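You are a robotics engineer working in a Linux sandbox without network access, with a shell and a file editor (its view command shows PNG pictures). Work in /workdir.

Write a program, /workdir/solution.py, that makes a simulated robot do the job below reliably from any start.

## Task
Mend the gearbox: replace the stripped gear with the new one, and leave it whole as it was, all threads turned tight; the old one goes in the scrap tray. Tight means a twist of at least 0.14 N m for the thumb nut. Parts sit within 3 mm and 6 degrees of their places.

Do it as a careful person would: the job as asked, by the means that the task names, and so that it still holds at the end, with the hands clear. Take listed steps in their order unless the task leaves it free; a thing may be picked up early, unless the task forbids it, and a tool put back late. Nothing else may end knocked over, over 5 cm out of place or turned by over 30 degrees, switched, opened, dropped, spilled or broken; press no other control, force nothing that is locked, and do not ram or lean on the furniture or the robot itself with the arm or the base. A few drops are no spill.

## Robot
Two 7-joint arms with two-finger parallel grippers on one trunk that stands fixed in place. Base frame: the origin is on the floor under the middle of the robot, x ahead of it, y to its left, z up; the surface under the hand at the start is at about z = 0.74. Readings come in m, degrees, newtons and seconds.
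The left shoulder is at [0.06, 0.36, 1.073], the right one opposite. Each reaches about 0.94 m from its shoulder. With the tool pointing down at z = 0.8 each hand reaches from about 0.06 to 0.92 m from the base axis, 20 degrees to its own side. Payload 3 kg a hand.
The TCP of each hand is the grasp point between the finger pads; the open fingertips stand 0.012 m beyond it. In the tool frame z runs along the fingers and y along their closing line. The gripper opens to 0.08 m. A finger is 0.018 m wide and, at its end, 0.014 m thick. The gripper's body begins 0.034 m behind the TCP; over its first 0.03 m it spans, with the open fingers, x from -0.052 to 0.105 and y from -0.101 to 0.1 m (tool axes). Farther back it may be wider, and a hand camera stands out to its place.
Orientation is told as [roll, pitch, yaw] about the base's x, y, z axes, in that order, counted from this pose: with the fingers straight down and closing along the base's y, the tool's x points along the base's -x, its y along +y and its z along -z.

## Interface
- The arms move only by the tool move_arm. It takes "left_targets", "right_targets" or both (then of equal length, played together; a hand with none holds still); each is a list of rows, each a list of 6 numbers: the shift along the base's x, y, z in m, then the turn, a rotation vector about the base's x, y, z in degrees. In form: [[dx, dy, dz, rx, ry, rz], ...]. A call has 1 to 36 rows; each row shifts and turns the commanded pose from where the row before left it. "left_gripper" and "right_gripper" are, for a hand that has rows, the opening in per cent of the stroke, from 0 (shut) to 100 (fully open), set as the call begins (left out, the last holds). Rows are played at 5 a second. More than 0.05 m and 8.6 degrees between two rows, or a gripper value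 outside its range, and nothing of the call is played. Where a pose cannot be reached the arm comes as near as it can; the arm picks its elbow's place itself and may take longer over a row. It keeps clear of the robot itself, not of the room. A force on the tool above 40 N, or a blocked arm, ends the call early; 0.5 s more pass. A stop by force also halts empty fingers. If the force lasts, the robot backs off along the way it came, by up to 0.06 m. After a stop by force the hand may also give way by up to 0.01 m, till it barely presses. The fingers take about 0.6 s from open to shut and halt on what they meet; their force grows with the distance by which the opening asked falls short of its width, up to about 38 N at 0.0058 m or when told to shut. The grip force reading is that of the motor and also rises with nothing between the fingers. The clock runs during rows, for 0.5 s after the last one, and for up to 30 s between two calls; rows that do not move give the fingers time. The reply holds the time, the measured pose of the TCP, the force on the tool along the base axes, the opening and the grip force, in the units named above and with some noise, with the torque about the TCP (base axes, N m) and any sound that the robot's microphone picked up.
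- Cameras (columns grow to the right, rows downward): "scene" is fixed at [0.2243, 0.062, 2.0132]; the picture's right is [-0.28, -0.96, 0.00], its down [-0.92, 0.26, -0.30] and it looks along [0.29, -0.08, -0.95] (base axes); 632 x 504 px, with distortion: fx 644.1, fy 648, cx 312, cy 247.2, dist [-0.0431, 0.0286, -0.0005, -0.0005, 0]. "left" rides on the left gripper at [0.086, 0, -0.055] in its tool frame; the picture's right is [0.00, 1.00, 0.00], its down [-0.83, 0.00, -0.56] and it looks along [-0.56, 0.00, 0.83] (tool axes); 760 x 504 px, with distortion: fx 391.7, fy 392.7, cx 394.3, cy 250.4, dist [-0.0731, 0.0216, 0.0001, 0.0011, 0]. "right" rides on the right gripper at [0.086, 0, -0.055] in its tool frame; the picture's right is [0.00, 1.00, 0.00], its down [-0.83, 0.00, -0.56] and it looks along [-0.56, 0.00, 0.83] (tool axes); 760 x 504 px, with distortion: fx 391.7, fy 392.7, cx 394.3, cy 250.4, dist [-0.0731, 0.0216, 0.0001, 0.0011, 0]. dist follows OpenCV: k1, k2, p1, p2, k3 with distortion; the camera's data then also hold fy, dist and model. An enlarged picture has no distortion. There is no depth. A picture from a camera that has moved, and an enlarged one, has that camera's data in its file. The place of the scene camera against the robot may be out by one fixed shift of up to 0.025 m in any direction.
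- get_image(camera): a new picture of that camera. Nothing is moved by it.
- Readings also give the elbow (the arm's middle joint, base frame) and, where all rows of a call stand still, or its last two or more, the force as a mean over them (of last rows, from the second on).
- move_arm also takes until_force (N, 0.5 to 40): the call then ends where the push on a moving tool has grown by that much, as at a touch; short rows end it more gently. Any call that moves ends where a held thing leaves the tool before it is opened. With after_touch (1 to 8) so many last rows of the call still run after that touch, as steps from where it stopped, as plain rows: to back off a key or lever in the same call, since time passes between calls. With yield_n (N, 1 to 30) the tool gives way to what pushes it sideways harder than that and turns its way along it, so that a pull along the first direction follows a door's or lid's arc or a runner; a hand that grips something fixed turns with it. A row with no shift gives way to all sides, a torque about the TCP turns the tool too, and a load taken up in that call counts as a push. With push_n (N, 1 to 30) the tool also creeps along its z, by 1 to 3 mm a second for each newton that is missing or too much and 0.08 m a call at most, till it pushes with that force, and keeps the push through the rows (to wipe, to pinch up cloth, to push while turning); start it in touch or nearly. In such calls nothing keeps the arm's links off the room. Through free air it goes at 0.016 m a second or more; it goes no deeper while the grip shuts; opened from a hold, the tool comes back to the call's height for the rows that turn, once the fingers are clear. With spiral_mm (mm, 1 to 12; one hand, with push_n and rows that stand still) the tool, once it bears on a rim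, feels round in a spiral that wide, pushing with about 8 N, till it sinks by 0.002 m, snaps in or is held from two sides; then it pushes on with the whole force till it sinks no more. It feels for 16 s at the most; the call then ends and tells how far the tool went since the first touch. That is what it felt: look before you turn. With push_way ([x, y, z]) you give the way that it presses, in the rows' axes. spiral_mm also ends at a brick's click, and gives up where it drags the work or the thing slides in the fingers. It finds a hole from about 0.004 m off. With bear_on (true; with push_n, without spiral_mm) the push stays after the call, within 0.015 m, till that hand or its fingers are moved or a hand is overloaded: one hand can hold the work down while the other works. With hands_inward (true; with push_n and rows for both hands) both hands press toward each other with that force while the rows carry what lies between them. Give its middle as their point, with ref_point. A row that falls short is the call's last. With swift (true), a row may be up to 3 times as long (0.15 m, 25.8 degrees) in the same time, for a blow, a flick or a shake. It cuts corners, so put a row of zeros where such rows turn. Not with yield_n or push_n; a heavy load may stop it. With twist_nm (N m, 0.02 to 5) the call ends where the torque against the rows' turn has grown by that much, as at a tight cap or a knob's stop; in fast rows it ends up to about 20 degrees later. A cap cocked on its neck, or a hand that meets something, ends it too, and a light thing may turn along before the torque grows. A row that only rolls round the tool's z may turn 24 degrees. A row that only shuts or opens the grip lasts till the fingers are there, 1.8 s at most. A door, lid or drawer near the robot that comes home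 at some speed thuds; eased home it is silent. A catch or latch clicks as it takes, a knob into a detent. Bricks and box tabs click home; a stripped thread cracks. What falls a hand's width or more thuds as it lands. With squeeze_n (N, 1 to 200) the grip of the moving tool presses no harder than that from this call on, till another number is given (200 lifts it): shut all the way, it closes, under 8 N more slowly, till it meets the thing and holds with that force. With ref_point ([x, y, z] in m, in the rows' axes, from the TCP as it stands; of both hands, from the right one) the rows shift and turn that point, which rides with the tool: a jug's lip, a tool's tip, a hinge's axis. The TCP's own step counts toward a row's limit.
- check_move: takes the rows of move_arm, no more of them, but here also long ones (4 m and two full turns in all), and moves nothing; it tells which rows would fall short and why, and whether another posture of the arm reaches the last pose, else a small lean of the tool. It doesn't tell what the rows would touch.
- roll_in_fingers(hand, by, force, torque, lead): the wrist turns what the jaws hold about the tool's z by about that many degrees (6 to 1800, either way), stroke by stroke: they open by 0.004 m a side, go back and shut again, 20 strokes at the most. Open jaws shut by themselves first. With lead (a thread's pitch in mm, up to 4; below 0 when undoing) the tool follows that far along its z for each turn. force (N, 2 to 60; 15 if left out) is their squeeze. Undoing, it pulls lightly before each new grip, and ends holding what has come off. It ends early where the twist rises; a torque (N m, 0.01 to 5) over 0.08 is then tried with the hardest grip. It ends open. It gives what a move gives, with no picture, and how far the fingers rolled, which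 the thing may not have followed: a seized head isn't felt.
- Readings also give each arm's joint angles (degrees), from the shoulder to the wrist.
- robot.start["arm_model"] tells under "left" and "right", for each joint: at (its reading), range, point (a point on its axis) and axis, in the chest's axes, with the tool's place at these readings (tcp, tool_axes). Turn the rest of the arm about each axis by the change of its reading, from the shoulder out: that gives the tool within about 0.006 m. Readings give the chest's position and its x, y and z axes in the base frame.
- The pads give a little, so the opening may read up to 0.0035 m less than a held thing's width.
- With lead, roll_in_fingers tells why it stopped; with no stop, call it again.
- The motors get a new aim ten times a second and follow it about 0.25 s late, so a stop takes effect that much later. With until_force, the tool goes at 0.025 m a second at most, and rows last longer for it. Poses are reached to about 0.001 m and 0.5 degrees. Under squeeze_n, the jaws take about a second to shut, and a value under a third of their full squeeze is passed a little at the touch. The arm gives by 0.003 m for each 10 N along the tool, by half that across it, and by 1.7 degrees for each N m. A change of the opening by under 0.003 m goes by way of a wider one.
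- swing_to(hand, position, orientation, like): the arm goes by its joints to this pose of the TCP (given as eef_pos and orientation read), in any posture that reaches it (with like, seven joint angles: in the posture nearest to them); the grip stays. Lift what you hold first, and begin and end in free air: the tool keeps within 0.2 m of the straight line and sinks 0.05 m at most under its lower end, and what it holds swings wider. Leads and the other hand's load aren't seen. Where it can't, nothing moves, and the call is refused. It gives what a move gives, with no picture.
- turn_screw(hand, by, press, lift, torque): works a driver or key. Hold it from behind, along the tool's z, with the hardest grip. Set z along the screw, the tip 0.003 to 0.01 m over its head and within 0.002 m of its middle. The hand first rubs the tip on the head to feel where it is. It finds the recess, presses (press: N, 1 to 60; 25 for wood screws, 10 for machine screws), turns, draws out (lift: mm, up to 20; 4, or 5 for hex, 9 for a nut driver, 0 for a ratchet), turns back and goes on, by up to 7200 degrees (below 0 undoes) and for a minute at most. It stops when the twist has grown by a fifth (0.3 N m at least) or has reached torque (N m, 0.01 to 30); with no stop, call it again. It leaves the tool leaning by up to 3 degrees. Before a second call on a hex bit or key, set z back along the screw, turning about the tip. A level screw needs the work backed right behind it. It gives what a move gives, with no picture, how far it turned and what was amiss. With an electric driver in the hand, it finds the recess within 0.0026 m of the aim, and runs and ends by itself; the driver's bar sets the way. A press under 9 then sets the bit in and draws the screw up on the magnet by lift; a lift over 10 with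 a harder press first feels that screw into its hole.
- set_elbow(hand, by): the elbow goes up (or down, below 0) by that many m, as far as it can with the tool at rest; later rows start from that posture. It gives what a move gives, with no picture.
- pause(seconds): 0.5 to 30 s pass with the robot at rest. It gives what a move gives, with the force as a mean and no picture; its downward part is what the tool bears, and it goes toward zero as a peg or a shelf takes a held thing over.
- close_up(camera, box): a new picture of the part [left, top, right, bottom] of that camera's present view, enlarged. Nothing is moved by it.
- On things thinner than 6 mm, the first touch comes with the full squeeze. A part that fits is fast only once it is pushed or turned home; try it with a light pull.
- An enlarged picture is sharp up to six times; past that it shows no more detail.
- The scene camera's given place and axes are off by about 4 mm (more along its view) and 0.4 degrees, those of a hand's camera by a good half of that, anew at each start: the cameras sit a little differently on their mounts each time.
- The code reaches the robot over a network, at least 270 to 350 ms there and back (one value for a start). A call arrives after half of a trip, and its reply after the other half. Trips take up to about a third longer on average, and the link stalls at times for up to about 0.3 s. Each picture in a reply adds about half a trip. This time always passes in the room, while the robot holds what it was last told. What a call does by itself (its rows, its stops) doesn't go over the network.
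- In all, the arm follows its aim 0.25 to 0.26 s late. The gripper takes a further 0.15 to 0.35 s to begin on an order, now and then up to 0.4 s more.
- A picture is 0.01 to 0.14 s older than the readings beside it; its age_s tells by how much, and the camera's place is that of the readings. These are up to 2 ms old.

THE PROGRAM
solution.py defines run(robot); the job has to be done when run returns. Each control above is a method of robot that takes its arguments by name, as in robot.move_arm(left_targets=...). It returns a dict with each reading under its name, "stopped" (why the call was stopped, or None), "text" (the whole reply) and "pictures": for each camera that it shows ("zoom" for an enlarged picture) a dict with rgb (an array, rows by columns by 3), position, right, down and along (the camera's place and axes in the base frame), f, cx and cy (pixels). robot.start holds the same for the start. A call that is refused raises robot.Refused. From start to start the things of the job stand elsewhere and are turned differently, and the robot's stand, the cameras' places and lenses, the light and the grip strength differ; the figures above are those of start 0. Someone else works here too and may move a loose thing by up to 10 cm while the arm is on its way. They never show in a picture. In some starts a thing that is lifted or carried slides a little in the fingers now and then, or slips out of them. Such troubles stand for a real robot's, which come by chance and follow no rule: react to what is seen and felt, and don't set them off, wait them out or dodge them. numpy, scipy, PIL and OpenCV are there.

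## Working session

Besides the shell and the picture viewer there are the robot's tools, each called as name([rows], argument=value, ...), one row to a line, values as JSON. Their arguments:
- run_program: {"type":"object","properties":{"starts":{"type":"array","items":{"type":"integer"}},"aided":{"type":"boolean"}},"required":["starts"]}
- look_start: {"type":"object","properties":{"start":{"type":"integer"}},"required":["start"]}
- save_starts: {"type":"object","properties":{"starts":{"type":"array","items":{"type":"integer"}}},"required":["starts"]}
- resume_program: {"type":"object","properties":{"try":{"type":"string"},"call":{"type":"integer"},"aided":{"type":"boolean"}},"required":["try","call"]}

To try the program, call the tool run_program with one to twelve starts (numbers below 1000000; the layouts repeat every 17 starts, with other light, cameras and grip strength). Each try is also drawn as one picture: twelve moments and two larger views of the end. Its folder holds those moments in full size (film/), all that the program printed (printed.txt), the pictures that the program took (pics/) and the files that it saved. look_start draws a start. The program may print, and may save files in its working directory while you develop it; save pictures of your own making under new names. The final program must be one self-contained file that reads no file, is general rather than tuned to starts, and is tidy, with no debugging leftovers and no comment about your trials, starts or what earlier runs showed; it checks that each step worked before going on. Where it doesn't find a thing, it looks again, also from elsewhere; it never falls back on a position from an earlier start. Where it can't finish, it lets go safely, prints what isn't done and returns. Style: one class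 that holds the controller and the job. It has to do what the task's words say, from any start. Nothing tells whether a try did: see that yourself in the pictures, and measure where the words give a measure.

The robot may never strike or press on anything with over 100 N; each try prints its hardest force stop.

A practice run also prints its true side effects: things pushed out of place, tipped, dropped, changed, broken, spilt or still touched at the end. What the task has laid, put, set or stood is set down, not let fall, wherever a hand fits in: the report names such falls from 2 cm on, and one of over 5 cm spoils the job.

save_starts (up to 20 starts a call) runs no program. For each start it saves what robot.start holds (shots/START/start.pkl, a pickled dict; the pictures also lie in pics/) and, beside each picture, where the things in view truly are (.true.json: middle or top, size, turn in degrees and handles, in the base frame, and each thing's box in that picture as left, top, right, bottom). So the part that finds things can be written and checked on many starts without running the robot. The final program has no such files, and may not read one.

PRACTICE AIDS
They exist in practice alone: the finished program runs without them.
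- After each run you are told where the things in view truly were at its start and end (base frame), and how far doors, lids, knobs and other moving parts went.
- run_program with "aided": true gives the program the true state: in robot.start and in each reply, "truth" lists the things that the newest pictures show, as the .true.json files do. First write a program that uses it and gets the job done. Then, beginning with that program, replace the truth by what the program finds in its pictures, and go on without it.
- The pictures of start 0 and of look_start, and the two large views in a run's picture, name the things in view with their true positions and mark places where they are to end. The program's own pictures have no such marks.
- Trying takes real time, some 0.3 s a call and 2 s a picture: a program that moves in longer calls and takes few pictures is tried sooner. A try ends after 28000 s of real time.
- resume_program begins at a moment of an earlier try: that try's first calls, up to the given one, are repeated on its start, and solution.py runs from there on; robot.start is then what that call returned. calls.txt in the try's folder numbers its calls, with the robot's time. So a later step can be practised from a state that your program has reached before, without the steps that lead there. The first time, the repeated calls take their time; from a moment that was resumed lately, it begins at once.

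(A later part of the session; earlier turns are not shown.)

```bash
cd /workdir; sed -n 1,480p src/c_job.py
```

```text
class Mender:
    """Drives the two arms, one at a time, and does the job with them.

    A part's place is 'seat', 'pin' (on its pin but not home), 'table' (upright), 'tray', 'astray' (seen lying
    any other way) or 'lost'.  The grasp is the held part's pose in the tool frame; it is askew if it will only
    do for laying the part down.  A step that goes wrong raises RuntimeError; bring() then makes things safe,
    looks again and retries.
    """

    def __init__(self, robot):
        self.robot, self.reply, self.hand = robot, robot.start, 'right'
        self.offsets = {hand: np.zeros(3) for hand in HANDS}
        self.mounts = {hand: np.eye(4) for hand in HANDS}
        self.boxes, self.tray, self.horn_turn = {}, None, 0.0
        self.map_frame = self.cells = self.ground = self.bare = None
        self.held, self.grasp, self.askew = None, None, False
        self.parts = [Record(name=name, form=form, seat=frame([u, 0, seat * MM]), tip=tip * MM,
                             pose=None, gap=0.0, tried=[], place='table' if form is NEW_GEAR else 'seat')
                      for name, form, u, seat, tip in PARTS]

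    # ------------------------------------------------------------ readings

    def ask(self, control, **arguments):
        self.reply = getattr(self.robot, control)(**arguments)

    def read(self, name):
        return np.array(self.reply[f'{self.hand}_{name}'])

    @property
    def box(self):
        """The gearbox frame as the working hand's camera has measured it."""
        return self.boxes[self.hand]

    @property
    def table(self):
        return self.box[2, 3]

    @property
    def side(self):
        return 1 if self.hand == 'right' else -1

    def tcp(self):
        """The tool's pose, brought into agreement with the place of its camera."""
        axes = Rotation.from_euler('xyz', self.read('orientation'), degrees=True).as_matrix() @ TOOL_DOWN
        return frame(self.read('eef_pos') + self.offsets[self.hand], axes)

    def look(self):
        self.ask('pause', seconds=0.5)
        view = make_view(self.robot.get_image(camera=self.hand)['pictures'][self.hand], self.mounts[self.hand])
        self.offsets[self.hand] += view.given[:3, 3] - carry(self.tcp(), CAMERA_AT)
        view.blind = finger_mask(view, self.tcp(), self.read('grip_width'))
        dev_look(self, view)  #DEV
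        return view

    # ------------------------------------------------------------ what the arms can reach

    def shoulder(self, hand):
        return np.array(self.reply['chest position']) + self.robot.start['arm_model'][hand]['point'][0]

    def spare_reach(self, hand, places):
        """How much farther out than these places the hand could be, pointing down."""
        offset = np.asarray(places) - self.shoulder(hand)
        limit = np.sqrt(np.maximum(ARM_LENGTH ** 2 - (offset[..., 2] + WRIST_ABOVE) ** 2, 0)) + WRIST_BEHIND
        return limit - np.hypot(offset[..., 0], offset[..., 1])

    def wrist(self, places, fingers):
        """Where the wrist's joints meet, for a TCP at these places with the fingers pointing these ways."""
        behind = places - WRIST_ABOVE * fingers
        out = np.cross(fingers, np.cross(behind - self.shoulder(self.hand), fingers))
        return behind - WRIST_BEHIND * out / np.linalg.norm(out, axis=-1, keepdims=True)

    def bearing(self, places):
        offset = np.asarray(places) - self.shoulder(self.hand)
        return np.degrees(np.arctan2(offset[..., 1], offset[..., 0]))

    def drawn_in(self, pose):
        """The pose, drawn toward the shoulder as far as it takes to reach it with ease."""
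        short = max(0.02 - self.spare_reach(self.hand, pose[:3, 3]), 0)
        return shifted(pose, -short * turn('z', self.bearing(pose[:3, 3]))[:, 0])

    def spin(self, places=None, yaw=None):
        """The wrist's turn from the middle of its range, anticlockwise from above: now, or at places with a yaw."""
        model, now = self.robot.start['arm_model'][self.hand], self.tcp()
        spin = np.sign(model['axis'][-1][2]) * (self.read('joint angles')[-1] - np.mean(model['range'][-1]))
        if places is None:
            return spin
        return wrap(spin + yaw - heading(now) - self.bearing(places) + self.bearing(now[:3, 3]))

    def best_hand(self, *places):
        """The hand with most reach to spare at all these places, and how much."""
        spare = {hand: self.spare_reach(hand, places).min() for hand in HANDS}
        hand = max(HANDS, key=lambda hand: min(spare[hand], 0.06) + 0.02 * (hand == self.hand and spare[hand] > 0.02))
        return hand, spare[hand]

    # ------------------------------------------------------------ moves

    def move(self, rows, opening=None, **options):
        """Play rows with the working hand; returns why they were stopped, or None."""
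        if opening is not None:
            options[f'{self.hand}_gripper'] = float(np.clip(100 * opening / STROKE, 0, 100))
        for first in range(0, len(rows), 36):
            self.ask('move_arm', **{f'{self.hand}_targets': np.array(rows[first:first + 36], float).tolist()}, **options)
            if self.held and (self.read('grip_width') < 5 * MM or self.read('grip_force') < 5):
                part, self.held = self.held, None
                part.pose, part.place = self.tcp() @ self.grasp, 'lost'
                raise RuntimeError(f'the {part.name} slipped out of the fingers')
            if self.reply['stopped']:
                return self.reply['stopped']
        return None

    def swing(self, start, spin, goal):
        """The hand's turn from a start with this spin to the goal, the way round that the wrist's range allows."""
        return self.spin(goal[:3, 3], heading(goal)) - spin + self.bearing(goal[:3, 3]) - self.bearing(start[:3, 3])

    def rows_to(self, goals, step):
        rows, start, spin = [], self.tcp(), self.spin()
        for goal in goals:
            yaw = self.swing(start, spin, goal) if min(tilt(start), tilt(goal)) > 110 else 0.0
            lean = Rotation.from_matrix(turn('z', -yaw) @ goal[:3, :3] @ start[:3, :3].T).as_rotvec(degrees=True)
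            shift = goal[:3, 3] - start[:3, 3]
            count = int(max(np.linalg.norm(shift) / step, np.hypot(yaw, np.linalg.norm(lean)) / 8.2)) + 1
            turns = [Rotation.from_euler('z', yaw * share, degrees=True) * Rotation.from_rotvec(lean * share, degrees=True)
                     for share in np.linspace(0, 1, count + 1)]
            rows += [[*shift / count, *(after * before.inv()).as_rotvec(degrees=True)] for before, after in zip(turns, turns[1:])]
            start, spin = goal, self.spin(goal[:3, 3], heading(goal))
        return rows

    def go(self, *goals, opening=None, step=0.035):
        """Move through these tool poses, and to the last once more if the hand ends a little off."""
        for way in (goals, goals[-1:]):
            stopped = self.move(self.rows_to(way, step), opening)
            miss = np.linalg.norm((self.tcp() - goals[-1])[:3, 3])
            if stopped or miss > 0.02:
                raise RuntimeError(f'the {self.hand} hand did not arrive ({stopped or "out of reach"})')
            if miss < 3 * MM:
                return

    def steady(self, goal, within=0.6 * MM):
        """Correct the last millimetres; a small miss only in part, as every move ends with a little scatter."""
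        for _ in range(3):
            now = self.tcp()
            miss = (goal - now)[:3, 3]
            log('steady', miss * 1e3, wrap(heading(now) - heading(goal)), _)  #DEV
            if np.hypot(*miss[:2]) < within and abs(miss[2]) < 2 * within and abs(wrap(heading(now) - heading(goal))) < 1:
                break
            aim = shifted(goal, -np.clip(0.4 * miss, -0.8 * MM, 0.8 * MM))
            self.go(shifted(aim, UP * 5 * MM), aim, step=6 * MM)

    def travel(self, goal, opening=None):
        """Up, across and down to the goal."""
        now = self.tcp()
        level = self.table + TRAVEL_HEIGHT
        if apart(now, goal) < 0.04 and min(now[2, 3], goal[2, 3]) > level - 0.01 or (
                apart(now, goal) < 5 * MM and abs(wrap(heading(now) - heading(goal))) < 5):
            return self.go(goal, opening=opening)
        if now[2, 3] < level - 0.01:
            self.go(raised(now, level))
        return self.go(*([raised(goal, level)] if goal[2, 3] < level else []), goal, opening=opening)

    def nudge(self, shift, force, step=3 * MM):
        """Shift the hand slowly; returns whether that force stopped it."""
        count = int(np.linalg.norm(shift) / step) + 1
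        return bool(self.move([[*shift / count, 0, 0, 0]] * count, until_force=force))

    def feel(self, z, force, step=3 * MM):
        """Go straight up or down to the level z; returns whether that force stopped the hand."""
        return self.nudge(UP * (z - self.tcp()[2, 3]), force, step)

    def rise(self):
        """Go straight up to the height for travel, and point the fingers down."""
        now = self.tcp()
        if now[2, 3] < self.table + TRAVEL_HEIGHT - 0.01:
            now = raised(now, self.table + TRAVEL_HEIGHT)
            self.go(now, step=0.025)
        if tilt(now) < 176:
            self.go(frame(now[:3, 3], swivel(now[:3, 2], -UP) @ now[:3, :3]))

    def spread(self, by=PLAY):
        """Open the fingers so much wider than they are."""
        self.move(np.zeros((1, 6)), self.read('grip_width') + by)

    def roll(self, angle, rise=None, **options):
        """Turn about the vertical, by default rising as a nut would; returns why it was stopped, or None."""
        count = int(abs(angle) / 23.5) + 1
        rise = THREAD_PITCH * angle / 360 if rise is None else rise
        return self.move([[0, 0, rise / count, 0, 0, angle / count]] * count, **options)

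    def rest(self):
        """Take the working hand out of the way."""
        goal = tool_pose(self.shoulder(self.hand) + [0.42, -0.06 * self.side, -0.05], 0.0)
        if apart(self.tcp(), goal) > 0.02:
            self.travel(goal) if self.hand in self.boxes else self.go(goal)

    def use(self, hand):
        if hand != self.hand:
            self.rest()
            self.hand = hand

    # ------------------------------------------------------------ the survey

    def spot_gearbox(self):
        """A first, rough gearbox frame: from the pictures of the start, else from new ones."""
        for camera in ('scene', *HANDS):
            box = find_gearbox(make_view(self.robot.start['pictures'][camera]), TABLE_ABOUT)
            if box is not None:
                return box
        for hand in HANDS:
            self.hand = hand
            self.rest()
        box = find_gearbox(self.overview(), TABLE_ABOUT)
        for hand in HANDS:
            self.hand = hand
            for ahead, inward in ((0.40, 0.20), (0.52, 0.28), (0.45, -0.05)):
                if box is None:
                    self.go(tool_pose(self.shoulder(hand) + [ahead, inward * self.side, 0.0], 0.0))
                    box = find_gearbox(self.look(), TABLE_ABOUT)
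            self.rest()
        if box is None:
            raise RuntimeError('the gearbox is nowhere to be seen')
        return box

    def overview(self):
        return make_view(self.robot.get_image(camera='scene')['pictures']['scene'])

    def look_from(self, u, v, z, yaw, pitch=0.0):
        """A picture from a pose given in the gearbox frame; at yaw 0 the camera is on the robot's side."""
        self.travel(self.drawn_in(tool_pose(carry(self.box, [u, v, z]), heading(self.box) + 90 + yaw, pitch)), STROKE)
        return self.look()

    def calibrate(self):
        """Measure the gearbox, and how the working hand's camera sits, from all round; returns the pictures."""
        side = self.side
        views = [self.look_from(0.22 * side, -0.19, 0.31, 0)]
        box = find_gearbox(views[0], self.table)
        self.boxes[self.hand] = self.box if box is None else box
        stations = [(0.06, -0.06, 0.16, 0, -22), (0.085, -0.005, 0.17, 0, 0), (0.085, 0.0, 0.15, 90, 0),
                    (0.085, -0.005, 0.17, 179, 0)]
        for _ in range(3):
            views += [self.look_from(u * side, v, z, yaw * side, pitch) for u, v, z, yaw, pitch in stations]
            marks = [mark for view in views for mark in landmarks(view, self.box)]
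            if len(marks) >= 6:
                self.mounts[self.hand], self.boxes[self.hand], misses = adjust(marks, self.box)
                log('calibrated', self.hand, self.mounts[self.hand][:3, 3] * 1e3, self.box[:3, 3] * 1e3, heading(self.box), misses * 1e3)  #DEV
                for view in views:
                    view.pose = view.given @ self.mounts[self.hand]
                good = [mark for mark, miss in zip(marks, misses) if miss < 0.7 * MM]
                phases = [np.exp(1j * np.radians(HORN_DOTS * mark[4])) for mark in good if mark[4] is not None]
                if len(good) >= 8 and len({id(mark[0]) for mark in good}) >= 4 and phases:
                    self.horn_turn = np.degrees(np.angle(sum(phases))) / HORN_DOTS
                    return views
            stations = [(u - 0.02, v + 0.005, z + 0.015, yaw, pitch) for u, v, z, yaw, pitch in stations]
        raise RuntimeError(f'the {self.hand} camera could not measure the gearbox')

    def survey(self):
        """Measure the gearbox, find the tray and the new gear, and map the free table."""
        box = self.spot_gearbox()
        self.boxes = dict.fromkeys(HANDS, box)
        views = []
        for hand in HANDS:
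            self.use(hand)
            views += self.calibrate()
            self.boxes.update({other: self.box for other in HANDS[HANDS.index(hand):]})
        for part in self.parts[:-1]:
            part.pose = self.box @ part.seat
        self.draw_map(views)
        gear, best = self.parts[-1], FOUND
        for extra in ((), (0.2, 0.0, 0.3, 90), (0.0, -0.1, 0.3, 0), (0.1, 0.03, 0.3, 179)):
            views = [self.look_from(*extra)] if extra else views
            for view in views:
                if self.tray is None:
                    self.tray = find_tray(view, self.table)
                if best < 0.55:
                    pose, merit = find_part(view, NEW_GEAR, self.box, 0.36, self.open_table(gear))
                    if merit > best:
                        gear.pose, best = pose, merit
            if self.tray is not None and gear.pose is not None:
                self.clear_on_map(self.within(self.tray, 0.075, 0.063) | self.within(gear.pose, 0.05))
                dev_map(self, 'survey')  #DEV
                return
        raise RuntimeError('the scrap tray or the new gear is nowhere to be seen')

    # ------------------------------------------------------------ the map of the table

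    def draw_map(self, views):
        rows, columns = np.indices(MAP_SIZE)
        local = np.stack([columns, rows, 0 * rows], -1) * MAP_CELL + [*MAP_CORNER, 0]
        self.map_frame, self.cells = self.box, carry(self.box, local)
        self.bare = np.zeros(MAP_SIZE, bool)
        for view in views:
            pixels = project(view, self.cells)
            seen = in_sight(view, pixels) & (sample(bare_table(view).astype(np.float32), pixels) > 0.5)
            from_front = view.pose[:3, 2] @ self.box[:3, 1] > 0.3
            self.bare |= seen & (from_front | (local[..., 1] > -0.08))
        self.clear_on_map(self.within(self.box, 0.14, 0.055))

    def clear_on_map(self, cells):
        """Count these cells as table, and guess the height of all that is left: beyond the front edge, none."""
        self.bare |= cells
        top = np.zeros(MAP_SIZE, np.uint8)
        cv2.fillConvexPoly(top, cv2.convexHull(np.argwhere(self.bare)[:, ::-1].astype(np.int32)), 1)
        in_front = (np.cumsum(top, axis=0) == 0) & top.any(axis=0)
        fringe = cv2.dilate(in_front.astype(np.uint8), np.ones((5, 1), np.uint8)) > 0
        depth = cv2.distanceTransform((~self.bare & ~fringe).astype(np.uint8), cv2.DIST_L2, 3) * MAP_CELL
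        self.ground = np.minimum(0.03 + 2 * depth, 0.22) * (depth > 1.2 * MAP_CELL)

    def within(self, pose, length, width=None):
        """The cells in a rectangle of this half length and half width, or in a circle."""
        local = np.abs(carry(np.linalg.inv(pose), self.cells))
        if width is None:
            return np.hypot(local[..., 0], local[..., 1]) < length
        return (local[..., 0] < length) & (local[..., 1] < width)

    def cell_of(self, places):
        index = np.rint((carry(np.linalg.inv(self.map_frame), places)[..., :2] - MAP_CORNER) / MAP_CELL).astype(int)
        return np.clip(index[..., 1], 0, MAP_SIZE[0] - 1), np.clip(index[..., 0], 0, MAP_SIZE[1] - 1)

    def on_map(self, grid, places):
        return grid[self.cell_of(places)]

    def solids(self, without):
        """The form and pose of all that is known to stand on the table, but for one part."""
        groups = [(self.box, FIXTURES)] + [(self.tray, TRAY_PIECES)] * (self.tray is not None)
        return ([(form, pose @ frame([u * MM, v * MM, 0])) for pose, pieces in groups for form, u, v in pieces]
                + [(part.form, part.pose) for part in self.parts
                   if part is not without and part.pose is not None and part.place != 'lost'])

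    def relief(self, without, places, margin=4 * MM):
        """The height of what stands within a margin of each place, but for one part."""
        heights = self.on_map(self.ground, places)
        for form, pose in self.solids(without):
            offset, base = places[..., :2] - pose[:2, 3], pose[2, 3] - self.table
            if form.block is not None:
                inside = np.all(np.abs(offset @ pose[:2, :2]) < form.block[:2] + margin, axis=-1)
                heights = np.maximum(heights, inside * (base + form.height))
            for radius, _, top, _ in form.drums:
                heights = np.maximum(heights, (np.hypot(offset[..., 0], offset[..., 1]) < radius + margin) * (base + top))
        return heights

    def hand_points(self, pose, opening):
        """Points on the hand at this pose, and under the wrist's joints."""
        joints = self.wrist(pose[:3, 3], pose[:3, 2]) + ring(0.055, -0.06, np.arange(6))
        return np.vstack([carry(pose, hand_surface(opening)), joints])

    def crowding(self, part, pose, opening):
        """A cost for how much the hand at this pose would cut into other things, and a little for coming near them."""
        points = self.hand_points(pose, opening)
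        tight, loose = (self.relief(part, points, margin) for margin in (1.5 * MM, 7 * MM))
        depths = np.array([tight, loose + 5 * MM * (loose > 0)]) - (points[:, 2] - self.table)
        return np.clip(depths / MM, 0, 10).sum(1) @ [5.0, 0.2]

    def roomiest(self, part, places, axes, openings, costs):
        """Of these tool poses the one of least cost, once crowding and the arm's limits are counted; its index."""
        lean, fingers = np.degrees(np.arccos(np.clip(-axes[:, 2, 2], -1, 1))), axes[:, :, 2]
        spins = np.abs(self.spin(places, np.degrees(np.arctan2(-axes[:, 0, 1], axes[:, 1, 1]))))
        outward = (fingers * turn('z', self.bearing(places)[:, None])[:, :, 0]).sum(1)
        short = np.linalg.norm(self.wrist(places, fingers) - self.shoulder(self.hand), axis=1) - ARM_LENGTH + 0.03 * (lean > 5)
        costs = costs + 0.02 * spins + BARRED * ((spins + lean > SPIN_LIMIT - 10) | (outward > 0.55) | (short > 0))
        for tried in part.tried:
            like = np.einsum('nij,ij->n', axes, tried[:3, :3]) - 3 - np.linalg.norm(places - tried[:3, 3], axis=1) / 0.2
            costs += 80 * np.exp(4 * like)
        best, least = None, BARRED
        for index in np.argsort(costs)[:2500]:
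            if costs[index] >= least:
                break
            total = costs[index] + self.crowding(part, frame(places[index], axes[index]), openings[index])
            if total < least:
                best, least = index, total
        if best is None:
            raise RuntimeError(f'there is no room for the {self.hand} hand and the {part.name}')
        log('roomiest', part.name, least, costs[best], 'lean', lean[best], 'spin', spins[best])  #DEV
        return best

    def open_table(self, part):
        """A test of places: could the part stand there, on the table and not where another thing is known to be?"""
        table = cv2.morphologyEx(self.bare.astype(np.uint8), cv2.MORPH_CLOSE, np.ones((27, 27), np.uint8)) > 0
        table &= ~self.within(self.box, 0.11, 0.04)
        for other in self.parts:
            if other is not part and other.place == 'table' and other.form is part.form:
                table &= ~self.within(other.pose, 0.015)
        return lambda places: self.on_map(table, places)

    def room(self, part, yaw):
        """For each cell: the bare table that would be left all round the part, standing there with this heading."""
        free = self.bare & (self.relief(part, self.cells) == 0)
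        room = cv2.distanceTransform(free.astype(np.uint8), cv2.DIST_L2, 5) * MAP_CELL - part.form.radius
        if part.form is not BRIDGE:
            return room
        spine = lattice([-0.09, 0.09], [0, 0], 0.015) @ turn('z', yaw).T
        return np.min([self.on_map(room, self.cells + point) for point in spine], axis=0)

    def effort(self, part, place):
        """For each cell: the length of the way to this place, where a stretch over other things counts manifold."""
        reach = self.spare_reach(self.hand, self.cells + UP * 0.08)
        toll = (1 + 8 * np.clip(1 - self.room(part, heading(self.box)) / 0.015, 0, 1) + 50 * (reach < 0.01)) * MAP_CELL
        effort = np.full(MAP_SIZE, 1e3)
        effort[self.cell_of(place)] = 0
        cross, square = (cv2.getStructuringElement(kind, (3, 3)) for kind in (cv2.MORPH_CROSS, cv2.MORPH_RECT))
        for _ in range(max(MAP_SIZE)):
            effort = np.min([effort, cv2.erode(effort, cross) + toll, cv2.erode(effort, square) + 1.4 * toll], axis=0)
        return effort

    def route(self, part, start, end):
        """Places a centimetre or so apart, along the way of least effort."""
        effort, cells = np.pad(self.effort(part, end), 1, constant_values=np.inf), [self.cell_of(start)]
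        lengths = np.maximum(np.hypot(*np.indices((3, 3)) - 1), 1)
        while cells[-1] != self.cell_of(end):
            row, column = cells[-1]
            slopes = (effort[row:row + 3, column:column + 3] - effort[row + 1, column + 1]) / lengths
            down, along = np.unravel_index(slopes.argmin(), (3, 3))
            cells.append((row + down - 1, column + along - 1))
        places = gaussian_filter1d(self.cells[tuple(np.transpose(cells))], 2, axis=0, mode='nearest')
        return np.vstack([start, places[2:-2:2], end])

    def overhang(self, axes):
        """How far the held part, or the hand, reaches below the TCP when the tool has these axes."""
        points = np.vstack([carry(self.grasp, hull(self.held.form)), hand_surface(self.read('grip_width'))])
        return -(points @ axes[2]).min()

    def laying_pose(self, places, costs):
        """The best tool pose to lay the held part down, as upright as can be, at one of the places.

        costs(heading of the part) is what each place costs.
        """
        part, options = self.held, []
        pitch, roll, _ = righting(part.form, -self.grasp[:3, 2])
        for yaw in heading(self.box) + np.arange(0, 360, 15.0):
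            pose = tool_pose([0, 0, 0], yaw, pitch, roll)
            middle, length = carry(pose @ self.grasp, part.form.middle), (pose @ self.grasp)[:, 0]
            options.append((places + [-middle[0], -middle[1], self.overhang(pose[:3, :3])], [pose[:3, :3]] * len(places),
                            costs(np.degrees(np.arctan2(length[1], length[0])))))
        tools, axes, costs = (np.concatenate(column) for column in zip(*options))
        best = self.roomiest(part, tools, axes, np.full(len(tools), self.read('grip_width') + PLAY), costs)
        return frame(tools[best], axes[best])

    def free_spot(self, hands):
        """A tool pose to lay the held part down at, with room all round and in reach of these hands."""
        part, places = self.held, self.cells[::2, ::2].reshape(-1, 3)
        places = places[np.min([self.spare_reach(hand, places + UP * part.form.grip) for hand in hands], axis=0) > 0.03]
        places = places[np.abs(carry(np.linalg.inv(self.box), places)[:, 0]) < 0.36]
        efforts = self.on_map(self.effort(part, carry(self.box, part.seat[:3, 3])), places)

        def costs(laid):
            gaps = self.on_map(self.room(part, laid), places)
            crosswise = part.form is BRIDGE and abs(wrap(laid - heading(self.box))) > 65
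            return 60 * efforts + 1200 * np.maximum(0.04 - gaps, 0) + 100 * crosswise + BARRED * (gaps < 0.012)

        return self.laying_pose(places * [1, 1, 0] + UP * self.table, costs)

    # ------------------------------------------------------------ finding loose things again

    def look_at(self, place, yaw, height=TRAVEL_HEIGHT):
        """A picture with this place near its middle."""
        around = np.vstack([place + ring(radius, 0, np.arange(12) * np.pi / 6) for radius in (0.07, 0.14)])
        height = max(height, self.on_map(self.ground, around).max() - 0.02)
        pose = raised(tool_pose(place, yaw), self.table + height)
        self.travel(self.drawn_in(pose @ frame([0.025 + 0.4 * (height - TRAVEL_HEIGHT), 0, 0])), STROKE)
        return self.look()

    def viewpoints(self, place, yaw):
        """Pictures of a place: from close by, then from higher up and from other sides."""
        yield self.look_at(place, yaw)
        middle = yaw - self.spin(place, yaw)
        for height, by in ((0.24, 0), (0.24, 100), (0.24, -100)):
            yield self.look_at(place, middle + by, height)

    def locate(self, part):
        """Find a part anew that was left upright on the table."""
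        near = frame([*part.pose[:2, 3], self.table], turn('z', heading(part.pose)))
        yaw = heading(self.plan_grip(part, near)[0])
        for count, view in enumerate(self.viewpoints(near[:3, 3], yaw)):
            for reach in (0.008, 0.25 if count else 0.13):
                pose, merit = find_part(view, part.form, near, reach, self.open_table(part))
                log('locate', part.name, count, reach, merit, (pose - near)[:2, 3] * 1e3)  #DEV
                if merit > FOUND:
                    part.pose = pose
                    return
        part.place = 'lost'
        raise RuntimeError(f'the {part.name} is not where it was left')
```

```bash
cd /workdir; sed -n 481,970p src/c_job.py
```

```text
    def could_lie(self, part, pose):
        """Whether the part could rest at this pose: on something, and not in it."""
        points = carry(pose, hull(part.form))
        heights = points[:, 2] - self.table
        return (heights.min() > -3 * MM and (heights - self.relief(part, points)).min() < 4 * MM
                and np.mean(heights < self.relief(part, points, -2.5 * MM) - 4 * MM) < 0.2)

    def find_near(self, part, place, reach, height):
        """Look at a place from four sides, and fit the part within reach of it; returns its pose and its merit."""
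        place = np.array([*place[:2], self.table])
        self.use(self.best_hand(place)[0])
        middle = heading(self.tcp()) - self.spin(place, heading(self.tcp()))
        views = [self.look_at(place, middle + by, height) for by in np.copysign(1, self.spin()) * np.array([130, 45, -45, -130])]
        floor = place + grid_of_shifts(reach + 0.11 * (part.form is BRIDGE), 3 * MM)
        floor = floor[self.on_map(self.ground, floor) < 0.05]
        tops = self.relief(part, floor, part.form.radius) + part.form.radius + (40 if part.form is BRIDGE else 6) * MM
        places = np.vstack([floor[z < tops] + UP * z for z in np.arange(5, 100, 4) * MM])
        if not len(places):
            return None, 0.0
        pose, merit = find_fallen(views, part.form, places, self.solids(part), lambda pose: self.could_lie(part, pose))
        dev_found(self, part, place, reach, pose, merit)  #DEV
        return pose, merit

    def search(self, part):
        """Find a part however it lies: where it was last, then farther and farther round."""
        last = part.pose[:3, 3]
        around = last + ring(0.22, 0, np.arange(6) * np.pi / 3)
        stations = [(last, 0.12, TRAVEL_HEIGHT), (last, 0.27, 0.26)]
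        stations += [(place, 0.18, 0.22) for place in around[self.on_map(self.ground, around) < 0.1]]
        for place, reach, height in stations:
            pose, merit = self.find_near(part, place, reach, height)
            if merit > 0.6 * FOUND and (height > TRAVEL_HEIGHT or apart(pose, frame(place)) > 0.04):
                pose, merit = self.find_near(part, carry(pose, part.form.middle), 0.03, TRAVEL_HEIGHT)
            if merit > FOUND:
                return self.note(part, pose)
        raise LookupError(f'the {part.name} is nowhere to be seen')

    def note(self, part, pose):
        """Tell from the pose at which a part was found what its place is."""
        seat, upright = self.box @ part.seat, tilt(pose) < (2 if part.form is BRIDGE else 7)
        part.pose, part.gap, part.place = pose, max((pose - seat)[2, 3], 0.0), 'astray'
        in_tray = carry(np.linalg.inv(self.tray) @ pose, hull(part.form))
        if part.form is OLD_GEAR and np.all(np.abs(in_tray[:, :2]) < np.array(TRAY_SIZE) / 2) and in_tray[:, 2].min() < 8 * MM:
            part.place = 'tray'
        elif upright and apart(pose, seat) < 3 * MM and part.gap < (8 if part.form is NUT else 3) * MM:
            part.place = 'pin'
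        elif upright and pose[2, 3] < self.table + 2 * MM:
            part.pose, part.place = frame([*pose[:2, 3], self.table], turn('z', heading(pose))), 'table'

    def locate_tray(self):
        """Find the tray anew; returns the picture that shows it."""
        place = self.tray[:3, 3]
        self.use(self.best_hand(place)[0])
        for view in self.viewpoints(place, heading(self.box) + 90 + 90 * self.side):
            tray = find_tray(view, self.table)
            if tray is not None:
                log('tray', (tray - self.tray)[:2, 3] * 1e3)  #DEV
                self.tray = tray
                return view
        raise RuntimeError('the scrap tray is nowhere to be seen')

    def check_tray(self, gear):
        """See that the stripped gear lies in the tray."""
        view = self.locate_tray()
        inside = carry(self.tray, lattice([-0.05, 0.05], [-0.038, 0.038], 2 * MM) + UP * (TRAY_FLOOR + 8 * MM))
        shown = sample(likeness(view, gear.form.colour), project(view, inside)) > 0.5
        log('check_tray', shown.sum() * (2 * MM) ** 2 / (np.pi * gear.form.radius ** 2))  #DEV
        if shown.sum() * (2 * MM) ** 2 < 0.5 * np.pi * gear.form.radius ** 2:
            gear.place = 'lost'
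            raise RuntimeError(f'the {gear.name} is not in the tray')

    # ------------------------------------------------------------ gripping and laying down

    def plan_grip(self, part, pose):
        """The tool pose to grip a part at this pose, and the part's width between the fingers.

        Straight from above is best.  The hand leans where the part does, or where other things are in the way,
        and grips the part's widest piece unless it comes from the part's top.
        """
        form = part.form
        options = np.array(list(product(range(0, 360, 10), ROLLS, PITCHES, (0, 3), (0, -45, 45) if form is BRIDGE else (0,))))
        axes = turn('ZXY', options[:, :3] + [np.degrees(np.arctan2(pose[1, 0], pose[0, 0])), 0, 0]) @ TOOL_DOWN
        down, jaws = -pose[:3, 2] @ axes, np.abs(axes[:, :, 1] @ pose[:3, :3])
        from_top = down[:, 2] > 0.9
        if form is BRIDGE:
            widths = jaws[:, 1] * form.width + jaws[:, 2] * form.height
            skew = 2 * jaws[:, 0] + jaws[:, 1:].min(1)
        else:
            widths, skew = np.where(from_top, form.width, 2 * form.radius), jaws[:, 2]
        holds = np.where(from_top[:, None], UP * (form.grip - 9 * MM), form.middle) + options[:, 4:] * [MM, 0, 0]
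        places = carry(pose, holds) - np.where(from_top, 9 * MM, 3 * MM)[:, None] * axes[:, :, 2]
        tips = places[:, 2] - np.abs(axes[:, 2, :]) @ [9 * MM, 14 * MM, FINGERTIP] - np.abs(axes[:, 2, 1]) * (widths + PLAY) / 2
        lifts = np.maximum(self.table + 1 * MM - tips, 0) + options[:, 3] * MM
        leans, left = np.hypot(options[:, 1], options[:, 2]), righting(form, down)[2]
        costs = (0.4 * leans + 25 * (options[:, 1:] != 0).any(1) + 100 * skew + BARRED * (skew > 0.6)
                 + (lifts / MM) ** 2 * np.where(from_top, 2.0, 0.4) + 300 * (1 - down[:, 2]) * from_top + 0.2 * np.abs(options[:, 4])
                 + np.where(left < 35, 1.5 * left, np.where(down[:, 2] < -0.9, 60 + 300 * (1 + down[:, 2]), 150)))
        places = places + lifts[:, None] * UP
        best = self.roomiest(part, places, axes, widths + PLAY, costs)
        log('plan', part.name, options[best], 'lift', lifts[best] * 1e3, 'width', widths[best] * 1e3, 'down', down[best], 'left', left[best])  #DEV
        return frame(places[best], axes[best]), widths[best]

    def over(self, part, pose, yaw):
        """The tool pose for gripping the part at this pose."""
        return tool_pose(pose[:3, 3] + UP * part.form.grip, yaw)

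    def hover(self, part, goal):
        """Bring the open fingers just above the part, or its pin, and look."""
        top = max(goal[2, 3] - part.form.grip + part.form.height, self.table + part.tip * (part.place in ('seat', 'pin')))
        self.travel(raised(goal, top + FINGERTIP + 10 * MM), part.form.width + PLAY)
        return self.look()

    def straddle(self, goal):
        """Lower the open fingers round a part."""
        self.steady(raised(goal, self.tcp()[2, 3]), 0.9 * MM)
        if self.feel(goal[2, 3], 4, 4 * MM) and self.tcp()[2, 3] > goal[2, 3] + 3 * MM:
            raise RuntimeError('the fingers met something on their way down')
        self.steady(goal)

    def shut(self, part, squeeze=30, width=None):
        """Shut the fingers on a part: on its usual grip, or on about this width."""
        opening = self.read('grip_width')
        for _ in range(3):
            if not self.move(np.zeros((1, 6)), 0.0, squeeze_n=squeeze):
                break
            self.move([[0, 0, 1.5 * MM, 0, 0, 0]], opening)
        least, most = (part.form.width - 2.5 * MM, part.form.width + 2.5 * MM) if width is None else (0.5 * width, width + 6 * MM)
        if not least < self.read('grip_width') < most or self.read('grip_force') < 10:
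            raise RuntimeError(f'the fingers did not close on the {part.name}')

    def take(self, part, width=None):
        """Shut the fingers on the part and note how it lies in them, now that they have centred and squared it."""
        self.shut(part, width=width)
        grasp, form = np.linalg.inv(self.tcp()) @ part.pose, part.form
        square = [1, 1, 0] if form.block is None else [0, 1, 0] if self.read('grip_width') > 20 * MM else [0, 0, 1]
        axes = swivel(grasp[:3, :3] @ (grasp[1, :3] * square), [0, 1, 0]) @ grasp[:3, :3]
        self.grasp = about_middle(form, carry(grasp, form.middle) * [1, 0, 1], axes)
        self.held, self.askew, part.tried = part, width is not None, []
        dev_held(self, 'took')  #DEV

    def measure_grasp(self):
        """Look whether the held part has slid in the fingers."""
        view, form = self.look(), self.held.form
        nominal = frame([*self.grasp[:2, 3], form.grip], self.grasp[:3, :3])
        self.grasp = shifted(nominal, UP * slide_in_hand(view, form, self.tcp() @ nominal))
        log('slide', self.held.name, (self.grasp[2, 3] - form.grip) * 1e3)  #DEV

    def release(self, place):
        part, self.held = self.held, None
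        part.pose, part.place, part.tried = self.tcp() @ self.grasp, place, []
        self.spread()

    def clear_level(self, pose):
        """The lowest level of the TCP at which the hand clears everything, and the held part does even if it slides."""
        part = self.held
        hand, load = self.hand_points(pose, self.read('grip_width')), carry(pose @ self.grasp, hull(part.form, 5 * MM))
        needs = (self.relief(part, hand, 8 * MM) + 8 * MM - hand[:, 2],
                 np.maximum(self.relief(part, load) + part.form.slack + 4 * MM, CARRY_HEIGHT) - load[:, 2])
        return pose[2, 3] + self.table + max(need.max() for need in needs)

    def convey(self, goal):
        """Carry the held part to above the goal: low over the table, and round other things where it can."""
        now = self.tcp()
        places = self.route(self.held, now[:3, 3], goal[:3, 3])
        shares = np.cumsum(0.05 + (self.relief(self.held, places) == 0))
        shares = (shares - shares[0]) / (shares[-1] - shares[0])
        yaw = self.swing(now, self.spin(), goal)
        poses = [frame(place, turn('z', yaw * share) @ now[:3, :3]) for place, share in zip(places, shares)] + [goal]
        levels = maximum_filter1d([self.clear_level(pose) for pose in poses], 5)
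        poses = [raised(pose, level) for pose, level in zip(poses, levels)]
        dev_convey(self, poses)  #DEV
        self.go(*poses[:-2:2], *poses[-2 if self.askew else -1:], step=0.03)

    def lay(self, goal, place):
        """Set the held part down with the tool at the goal."""
        part, floor = self.held, self.table + TRAY_FLOOR * (place == 'tray')
        part.tried.append(goal)
        self.convey(goal)
        dev_held(self, 'lay')  #DEV
        touched = self.feel(floor + self.overhang(goal[:3, :3]) - 8 * MM, 2.5, 2.5 * MM)
        if self.tcp()[2, 3] - self.overhang(goal[:3, :3]) > floor + 4 * MM and not self.askew:
            self.measure_grasp()
        gap = self.tcp()[2, 3] - self.overhang(goal[:3, :3]) - floor
        log('lay', part.name, gap * 1e3)  #DEV
        if not touched or gap > (12 if self.askew else 6) * MM:
            self.bare &= ~self.within(goal, 0.03)
            raise RuntimeError(f'the {part.name} did not come to stand on the {place}')
        self.release('lost' if self.askew else place)
        if self.askew:
            self.go(backed(self.tcp(), 0.025), step=0.01)
        self.rise()

    def use_hand_for(self, part, target):
        """Work with a hand that reaches the part and, if there is one, its target too."""
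        grip_at = part.pose[:3, 3] + UP * part.form.grip
        hand, spare = self.best_hand(grip_at, target + UP * part.form.grip)
        self.use(hand if spare > 0 else self.best_hand(grip_at)[0])

    def pick_up(self, part, target):
        """Find a loose part and grip it."""
        self.use_hand_for(part, target)
        if part.place == 'table':
            self.locate(part)
            self.use_hand_for(part, target)
        goal, width = self.plan_grip(part, part.pose)
        yaw = heading(goal)
        if part.place == 'astray' or not np.allclose(goal, self.over(part, part.pose, yaw), atol=1 * MM):
            return self.rescue(part, goal, width)
        view = self.hover(part, goal)
        pose, share = settle(view, part.form, raised(part.pose, self.table), 4 * MM)
        log('refine', part.name, share, (pose - part.pose)[:2, 3] * 1e3)  #DEV
        if share < 0.35:
            raise RuntimeError(f'the {part.name} is no longer under the hand')
        if part.form is HORN:
            dots, contrast = horn_dots(view, pose)
            log('dots', contrast)  #DEV
            pose = frame(dots[:3, 3], turn('z', heading(pose) + wrap(heading(dots) - heading(pose), 360 / HORN_DOTS)))
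        if part.form is BRIDGE:
            yaw += wrap(heading(pose) - yaw, 180)
        part.pose = pose
        part.tried.append(goal)
        self.straddle(self.over(part, pose, yaw))
        self.take(part)

    # ------------------------------------------------------------ parts that lie awkwardly

    def rescue(self, part, goal, width):
        """Grip a part with the tool at the goal, feeling the way in, and lift it out."""
        part.place = 'lost'
        part.tried.append(goal)
        near = backed(goal, 0.015)
        self.travel(raised(near, self.table + TRAVEL_HEIGHT), width + PLAY)
        if not self.feel(near[2, 3], 4, 5 * MM):
            self.go(near)
            self.nudge((goal - self.tcp())[:3, 3], 4)
        if np.linalg.norm((goal - self.tcp())[:3, 3]) > 4 * MM:
            raise RuntimeError('the hand met something on its way down')
        self.take(part, width)
        if self.feel(self.table + TRAVEL_HEIGHT + 0.03, 15, 5 * MM):
            self.release('lost')
            part.tried.append(goal)
            raise RuntimeError(f'the {part.name} is caught')

    def turn_over(self, part):
        """Pass a part that is held upside down to the other hand, which takes it by its top."""
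        giver, taker, side = self.hand, HANDS[self.hand == 'left'], self.side
        across, axis = self.box[:3, 1], self.grasp[:3, 2]
        meeting = [np.clip((self.box[:2, 3] @ across[:2] - 0.11) / across[0], 0.42, 0.66), 0.0, self.table + 0.21]
        self.travel(tool_pose(np.subtract(meeting, [0, 0.05 * side, 0]), 0.0))
        self.go(frame(meeting, turn('x', 90 * side) @ TOOL_DOWN @ swivel(axis, UP)))
        place = carry(self.tcp() @ self.grasp, UP * part.form.grip)
        goal = frame(place, turn('x', -90 * side) @ turn('z', 90 * side) @ TOOL_DOWN)
        self.held, self.hand = None, taker
        try:
            self.travel(tool_pose(place + [0, 0.18 * side, 0], 90 * side), part.form.width + PLAY)
            self.go(backed(goal, 0.08), backed(goal, 0.03), step=0.015)
            self.nudge((goal - self.tcp())[:3, 3], 3)
            dev_handover(self, goal)  #DEV
            self.shut(part)
            giver, taker, self.grasp = taker, giver, frame(UP * part.form.grip, TOOL_DOWN)
        except RuntimeError as trouble:
            print(trouble)
        self.hand = taker
        self.spread()
        self.go(backed(self.tcp(), 0.04), backed(self.tcp(), 0.16), step=0.02)
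        self.rise()
        self.use(giver)
        self.held = part
        self.rise()

    # ------------------------------------------------------------ taking apart

    def take_off(self, part, target):
        """Grip a part on the gearbox and draw it off its pin."""
        self.use_hand_for(part, target)
        part.pose = shifted(self.box @ part.seat, UP * part.gap)
        if part.form is HORN:
            part.pose = frame(part.pose[:3, 3], turn('z', self.horn_turn))
        goal = self.over(part, part.pose, heading(self.box) + 90 + 90 * self.side)
        self.hover(part, goal)
        self.straddle(goal)
        if part.form is NUT:
            self.unscrew(part)
        else:
            self.take(part)
            clear = self.table + part.tip + part.form.grip + 5 * MM
            for _ in range(4):
                if not self.feel(clear, 20 if part.form is HORN else 10, 4 * MM):
                    break
                self.steady(raised(goal, self.tcp()[2, 3]))
            else:
                raise RuntimeError(f'the {part.name} does not come off')

    def wind(self, nut, goal, spin):
        """With open fingers, turn the wrist to this spin and centre the hand on the nut again."""
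        self.move([[0, 0, goal[2, 3] + 3 * MM - self.tcp()[2, 3], 0, 0, 0]], nut.form.width + 12 * MM)
        self.roll(spin - self.spin(), rise=0.0)
        goal = tool_pose(goal[:3, 3], heading(self.tcp()))
        self.go(goal)
        self.steady(goal, 1.2 * MM)

    def unscrew(self, nut):
        """Turn the nut stroke by stroke till a light pull lifts it."""
        seat, stride = self.box @ nut.seat, THREAD_PITCH * 2 * SPIN_LIMIT / 360
        for _ in range(20):
            self.wind(nut, self.over(nut, shifted(seat, UP * 0.8 * nut.gap), 0.0), -SPIN_LIMIT)
            self.shut(nut, 38)
            self.roll(2 * SPIN_LIMIT)
            nut.place, nut.gap = 'pin', min(nut.gap + stride, THREAD_LENGTH)
            if nut.gap < THREAD_LENGTH:
                continue
            nut.pose = shifted(seat, UP * (THREAD_LENGTH + 0.5 * MM))
            self.take(nut)
            if not self.nudge(UP * 6 * MM, 5, 1.5 * MM):
                return
            self.held = None
        raise RuntimeError(f'the {nut.name} does not come off')

    # ------------------------------------------------------------ putting together

    def aim(self, part):
        """The tool pose that puts the held part upright on its seat."""
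        seat = self.box @ part.seat
        yaw = heading(self.box) + 90 + 90 * self.side
        offset = heading(self.tcp() @ self.grasp) - heading(self.tcp())
        if part.form is BRIDGE:
            yaw = heading(seat) - offset
        if part.form is NUT:
            yaw += SPIN_LIMIT - self.spin(seat[:3, 3], yaw)
        if part.form is HORN:
            yaws = self.horn_turn - offset + 360 / HORN_DOTS * np.array([0, 1, -1, 2, -2])
            yaw = yaws[np.argmax(np.abs(self.spin(seat[:3, 3], yaws)) < SPIN_LIMIT)]
        return frame(seat[:3, 3], turn('z', yaw + offset)) @ np.linalg.inv(self.grasp)

    def thread_on(self, part, rest_at):
        """Lower the held part over its pin till it is rest_at above its seat; returns the tool pose for the seat."""
        entry = part.tip - part.seat[2, 3]
        self.convey(self.aim(part))
        self.measure_grasp()
        goal = self.aim(part)
        self.steady(shifted(goal, UP * (entry + 4 * MM)), 0.4 * MM)
        for attempt in range(5):
            self.feel(goal[2, 3] + rest_at - 2.5 * MM, 5)
            gap = self.tcp()[2, 3] - goal[2, 3]
            log('thread_on', part.name, attempt, gap * 1e3, (self.tcp() - goal)[:2, 3] * 1e3)  #DEV
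            if gap < rest_at + 2 * MM:
                return goal
            if gap > entry - (5 if part.form is BRIDGE else 2.5) * MM or attempt % 2:
                self.move(np.zeros((3, 6)), push_n=8, spiral_mm=4, push_way=[0, 0, -1])
            else:
                swing = 1.0 if part.form is BRIDGE else 6.0
                self.move([[0, 0, 0, 0, 0, swing * way] for way in (1, 1, 1, -1, -1, -1, -1, -1, -1, 1, 1, 1)],
                          push_n=5, push_way=[0, 0, -1])
        if gap > entry - 3 * MM:
            raise RuntimeError(f'the {part.name} does not go onto its pin')
        return goal

    def put_on(self, part):
        """Put the held part on its seat and make it fast."""
        if part.form is NUT:
            self.screw_down(part, self.thread_on(part, THREAD_LENGTH))
        else:
            goal = self.thread_on(part, 5 * MM if part.form is HORN else 0.0)
            if part.form is HORN:
                self.feel(goal[2, 3] - 6 * MM, 14, 1.5 * MM)
            self.release('pin')
        self.press_home(part)

    def press_home(self, part):
        """Press on the part's top with the fingertips, and feel from their height whether it is on its seat."""
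        seat, (top, opening) = self.box @ part.seat, part.form.press
        level = seat[2, 3] + top + FINGERTIP
        above = max(level, self.tcp()[2, 3] - part.form.grip + part.form.height + FINGERTIP) + 8 * MM
        goal = tool_pose([*seat[:2, 3], above], heading(self.tcp()))
        leeway = (4.5 if DISC[0] * MM == part.form.radius else 2.8) * MM
        for _ in range(2):
            self.go(goal, step=0.015)
            self.move(np.zeros((2, 6)), opening)
            self.steady(goal, 1 * MM)
            self.feel(level - 7 * MM, 14 if part.form is HORN else 4, 2 * MM)
            gap = self.tcp()[2, 3] - level
            log('press_home', part.name, gap * 1e3)  #DEV
            if abs(gap) < leeway:
                break
        self.rise()
        part.gap, part.pose, part.place = 0.0, seat, 'seat' if abs(gap) < leeway else 'lost'
        if part.place != 'seat':
            raise RuntimeError(f'the {part.name} is not on its seat')

    def screw_down(self, nut, goal):
        """Run the nut down its stud and turn it tight."""
        self.move(np.zeros((2, 6)), push_n=3, push_way=[0, 0, -1])
        self.held, nut.place, nut.pose = None, 'pin', self.box @ nut.seat
        goal = self.over(nut, nut.pose, 0.0)
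        for _ in range(16):
            stiff = self.roll(-SPIN_LIMIT - self.spin(), twist_nm=0.15) or self.read('torque')[2] > 0.1
            if self.spin() < 70 - SPIN_LIMIT:
                self.wind(nut, goal, SPIN_LIMIT - 80 * bool(stiff))
                self.shut(nut, 38)
            if stiff and self.tighten() > TIGHT_ENOUGH:
                return self.spread()
        raise RuntimeError(f'the {nut.name} does not turn tight')

    def tighten(self):
        """Turn on in small steps till the twist is enough; returns the most that two steps running have shown."""
        most, last = 0.0, 0.0
        for _ in range(16):
            self.roll(-4.0)
            torque = self.read('torque')[2]
            most, last = max(most, (last + torque) / 2), torque
            if most > TIGHT_AIM:
                break
        log('tighten', most)  #DEV
        return most

    # ------------------------------------------------------------ the job

    def step_toward(self, part, place):
        """One step that brings the part nearer to its place: 'table', 'tray' or 'seat'."""
        if self.held is not part:
            if part.place == 'lost':
                return self.search(part)
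            if place == 'tray':
                self.locate_tray()
            target = (self.tray if place == 'tray' else self.box @ part.seat)[:3, 3]
            self.take_off(part, target) if part.place in ('seat', 'pin') else self.pick_up(part, target)
        if self.grasp[2, 2] > 0.85 and righting(part.form, -self.grasp[:3, 2])[2] > 90:
            self.turn_over(part)
        if place == 'tray' and self.spare_reach(self.hand, self.tray[:3, 3] + UP * part.form.grip) > 0.005:
            self.lay(self.laying_pose(carry(self.tray, [UP * TRAY_FLOOR]), lambda _: [0.0]), 'tray')
            return self.check_tray(part)
        if place == 'seat' and not self.askew:
            goal = self.aim(part)
            if self.spare_reach(self.hand, goal[:3, 3]) > 0 and abs(self.spin(goal[:3, 3], heading(goal))) < SPIN_LIMIT + 5:
                return self.put_on(part)
        return self.lay(self.free_spot([self.hand] if place == 'table' else HANDS), 'table')

    def make_safe(self):
        """After a trouble: open empty fingers a little and draw the hand up."""
        if not self.held:
            self.spread(10 * MM)
        self.rise()

    def bring(self, part, place):
        for _ in range(MOST_STEPS):
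            try:
                log('==', part.name, part.place, '->', place)  #DEV
                self.step_toward(part, place)
            except RuntimeError as trouble:
                print(f'{trouble}; trying again')
                log('TROUBLE', trouble)  #DEV
                self.make_safe()
            if part.place == place and not self.held:
                return
        raise RuntimeError(f'the {part.name} could not be brought to the {place}')

    def wind_up(self):
        """Set down what is still held, and take the hand out of the way."""
        try:
            if self.held:
                self.lay(self.free_spot([self.hand]), 'table')
        except RuntimeError:
            if self.held:
                self.feel(self.table, 3)
                self.release('lost')
        self.rest()

    def mend(self):
        *others, old_gear, new_gear = self.parts
        steps = [(part, 'table') for part in others] + [(old_gear, 'tray')]
        steps += [(part, 'seat') for part in [new_gear] + others[::-1]]
        try:
            self.survey()
            while steps:
                self.bring(*steps[0])
                steps.pop(0)
            print('The gearbox is mended.')
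        except (RuntimeError, LookupError, self.robot.Refused) as trouble:
            print(f'Stopped: {trouble}. Not done:', ', '.join(f'{part.name} to the {place}' for part, place in steps))
        self.wind_up()


def run(robot):
    robot = dev_wrap(robot)  #DEV
    Mender(robot).mend()
    dev_end(robot)  #DEV
```

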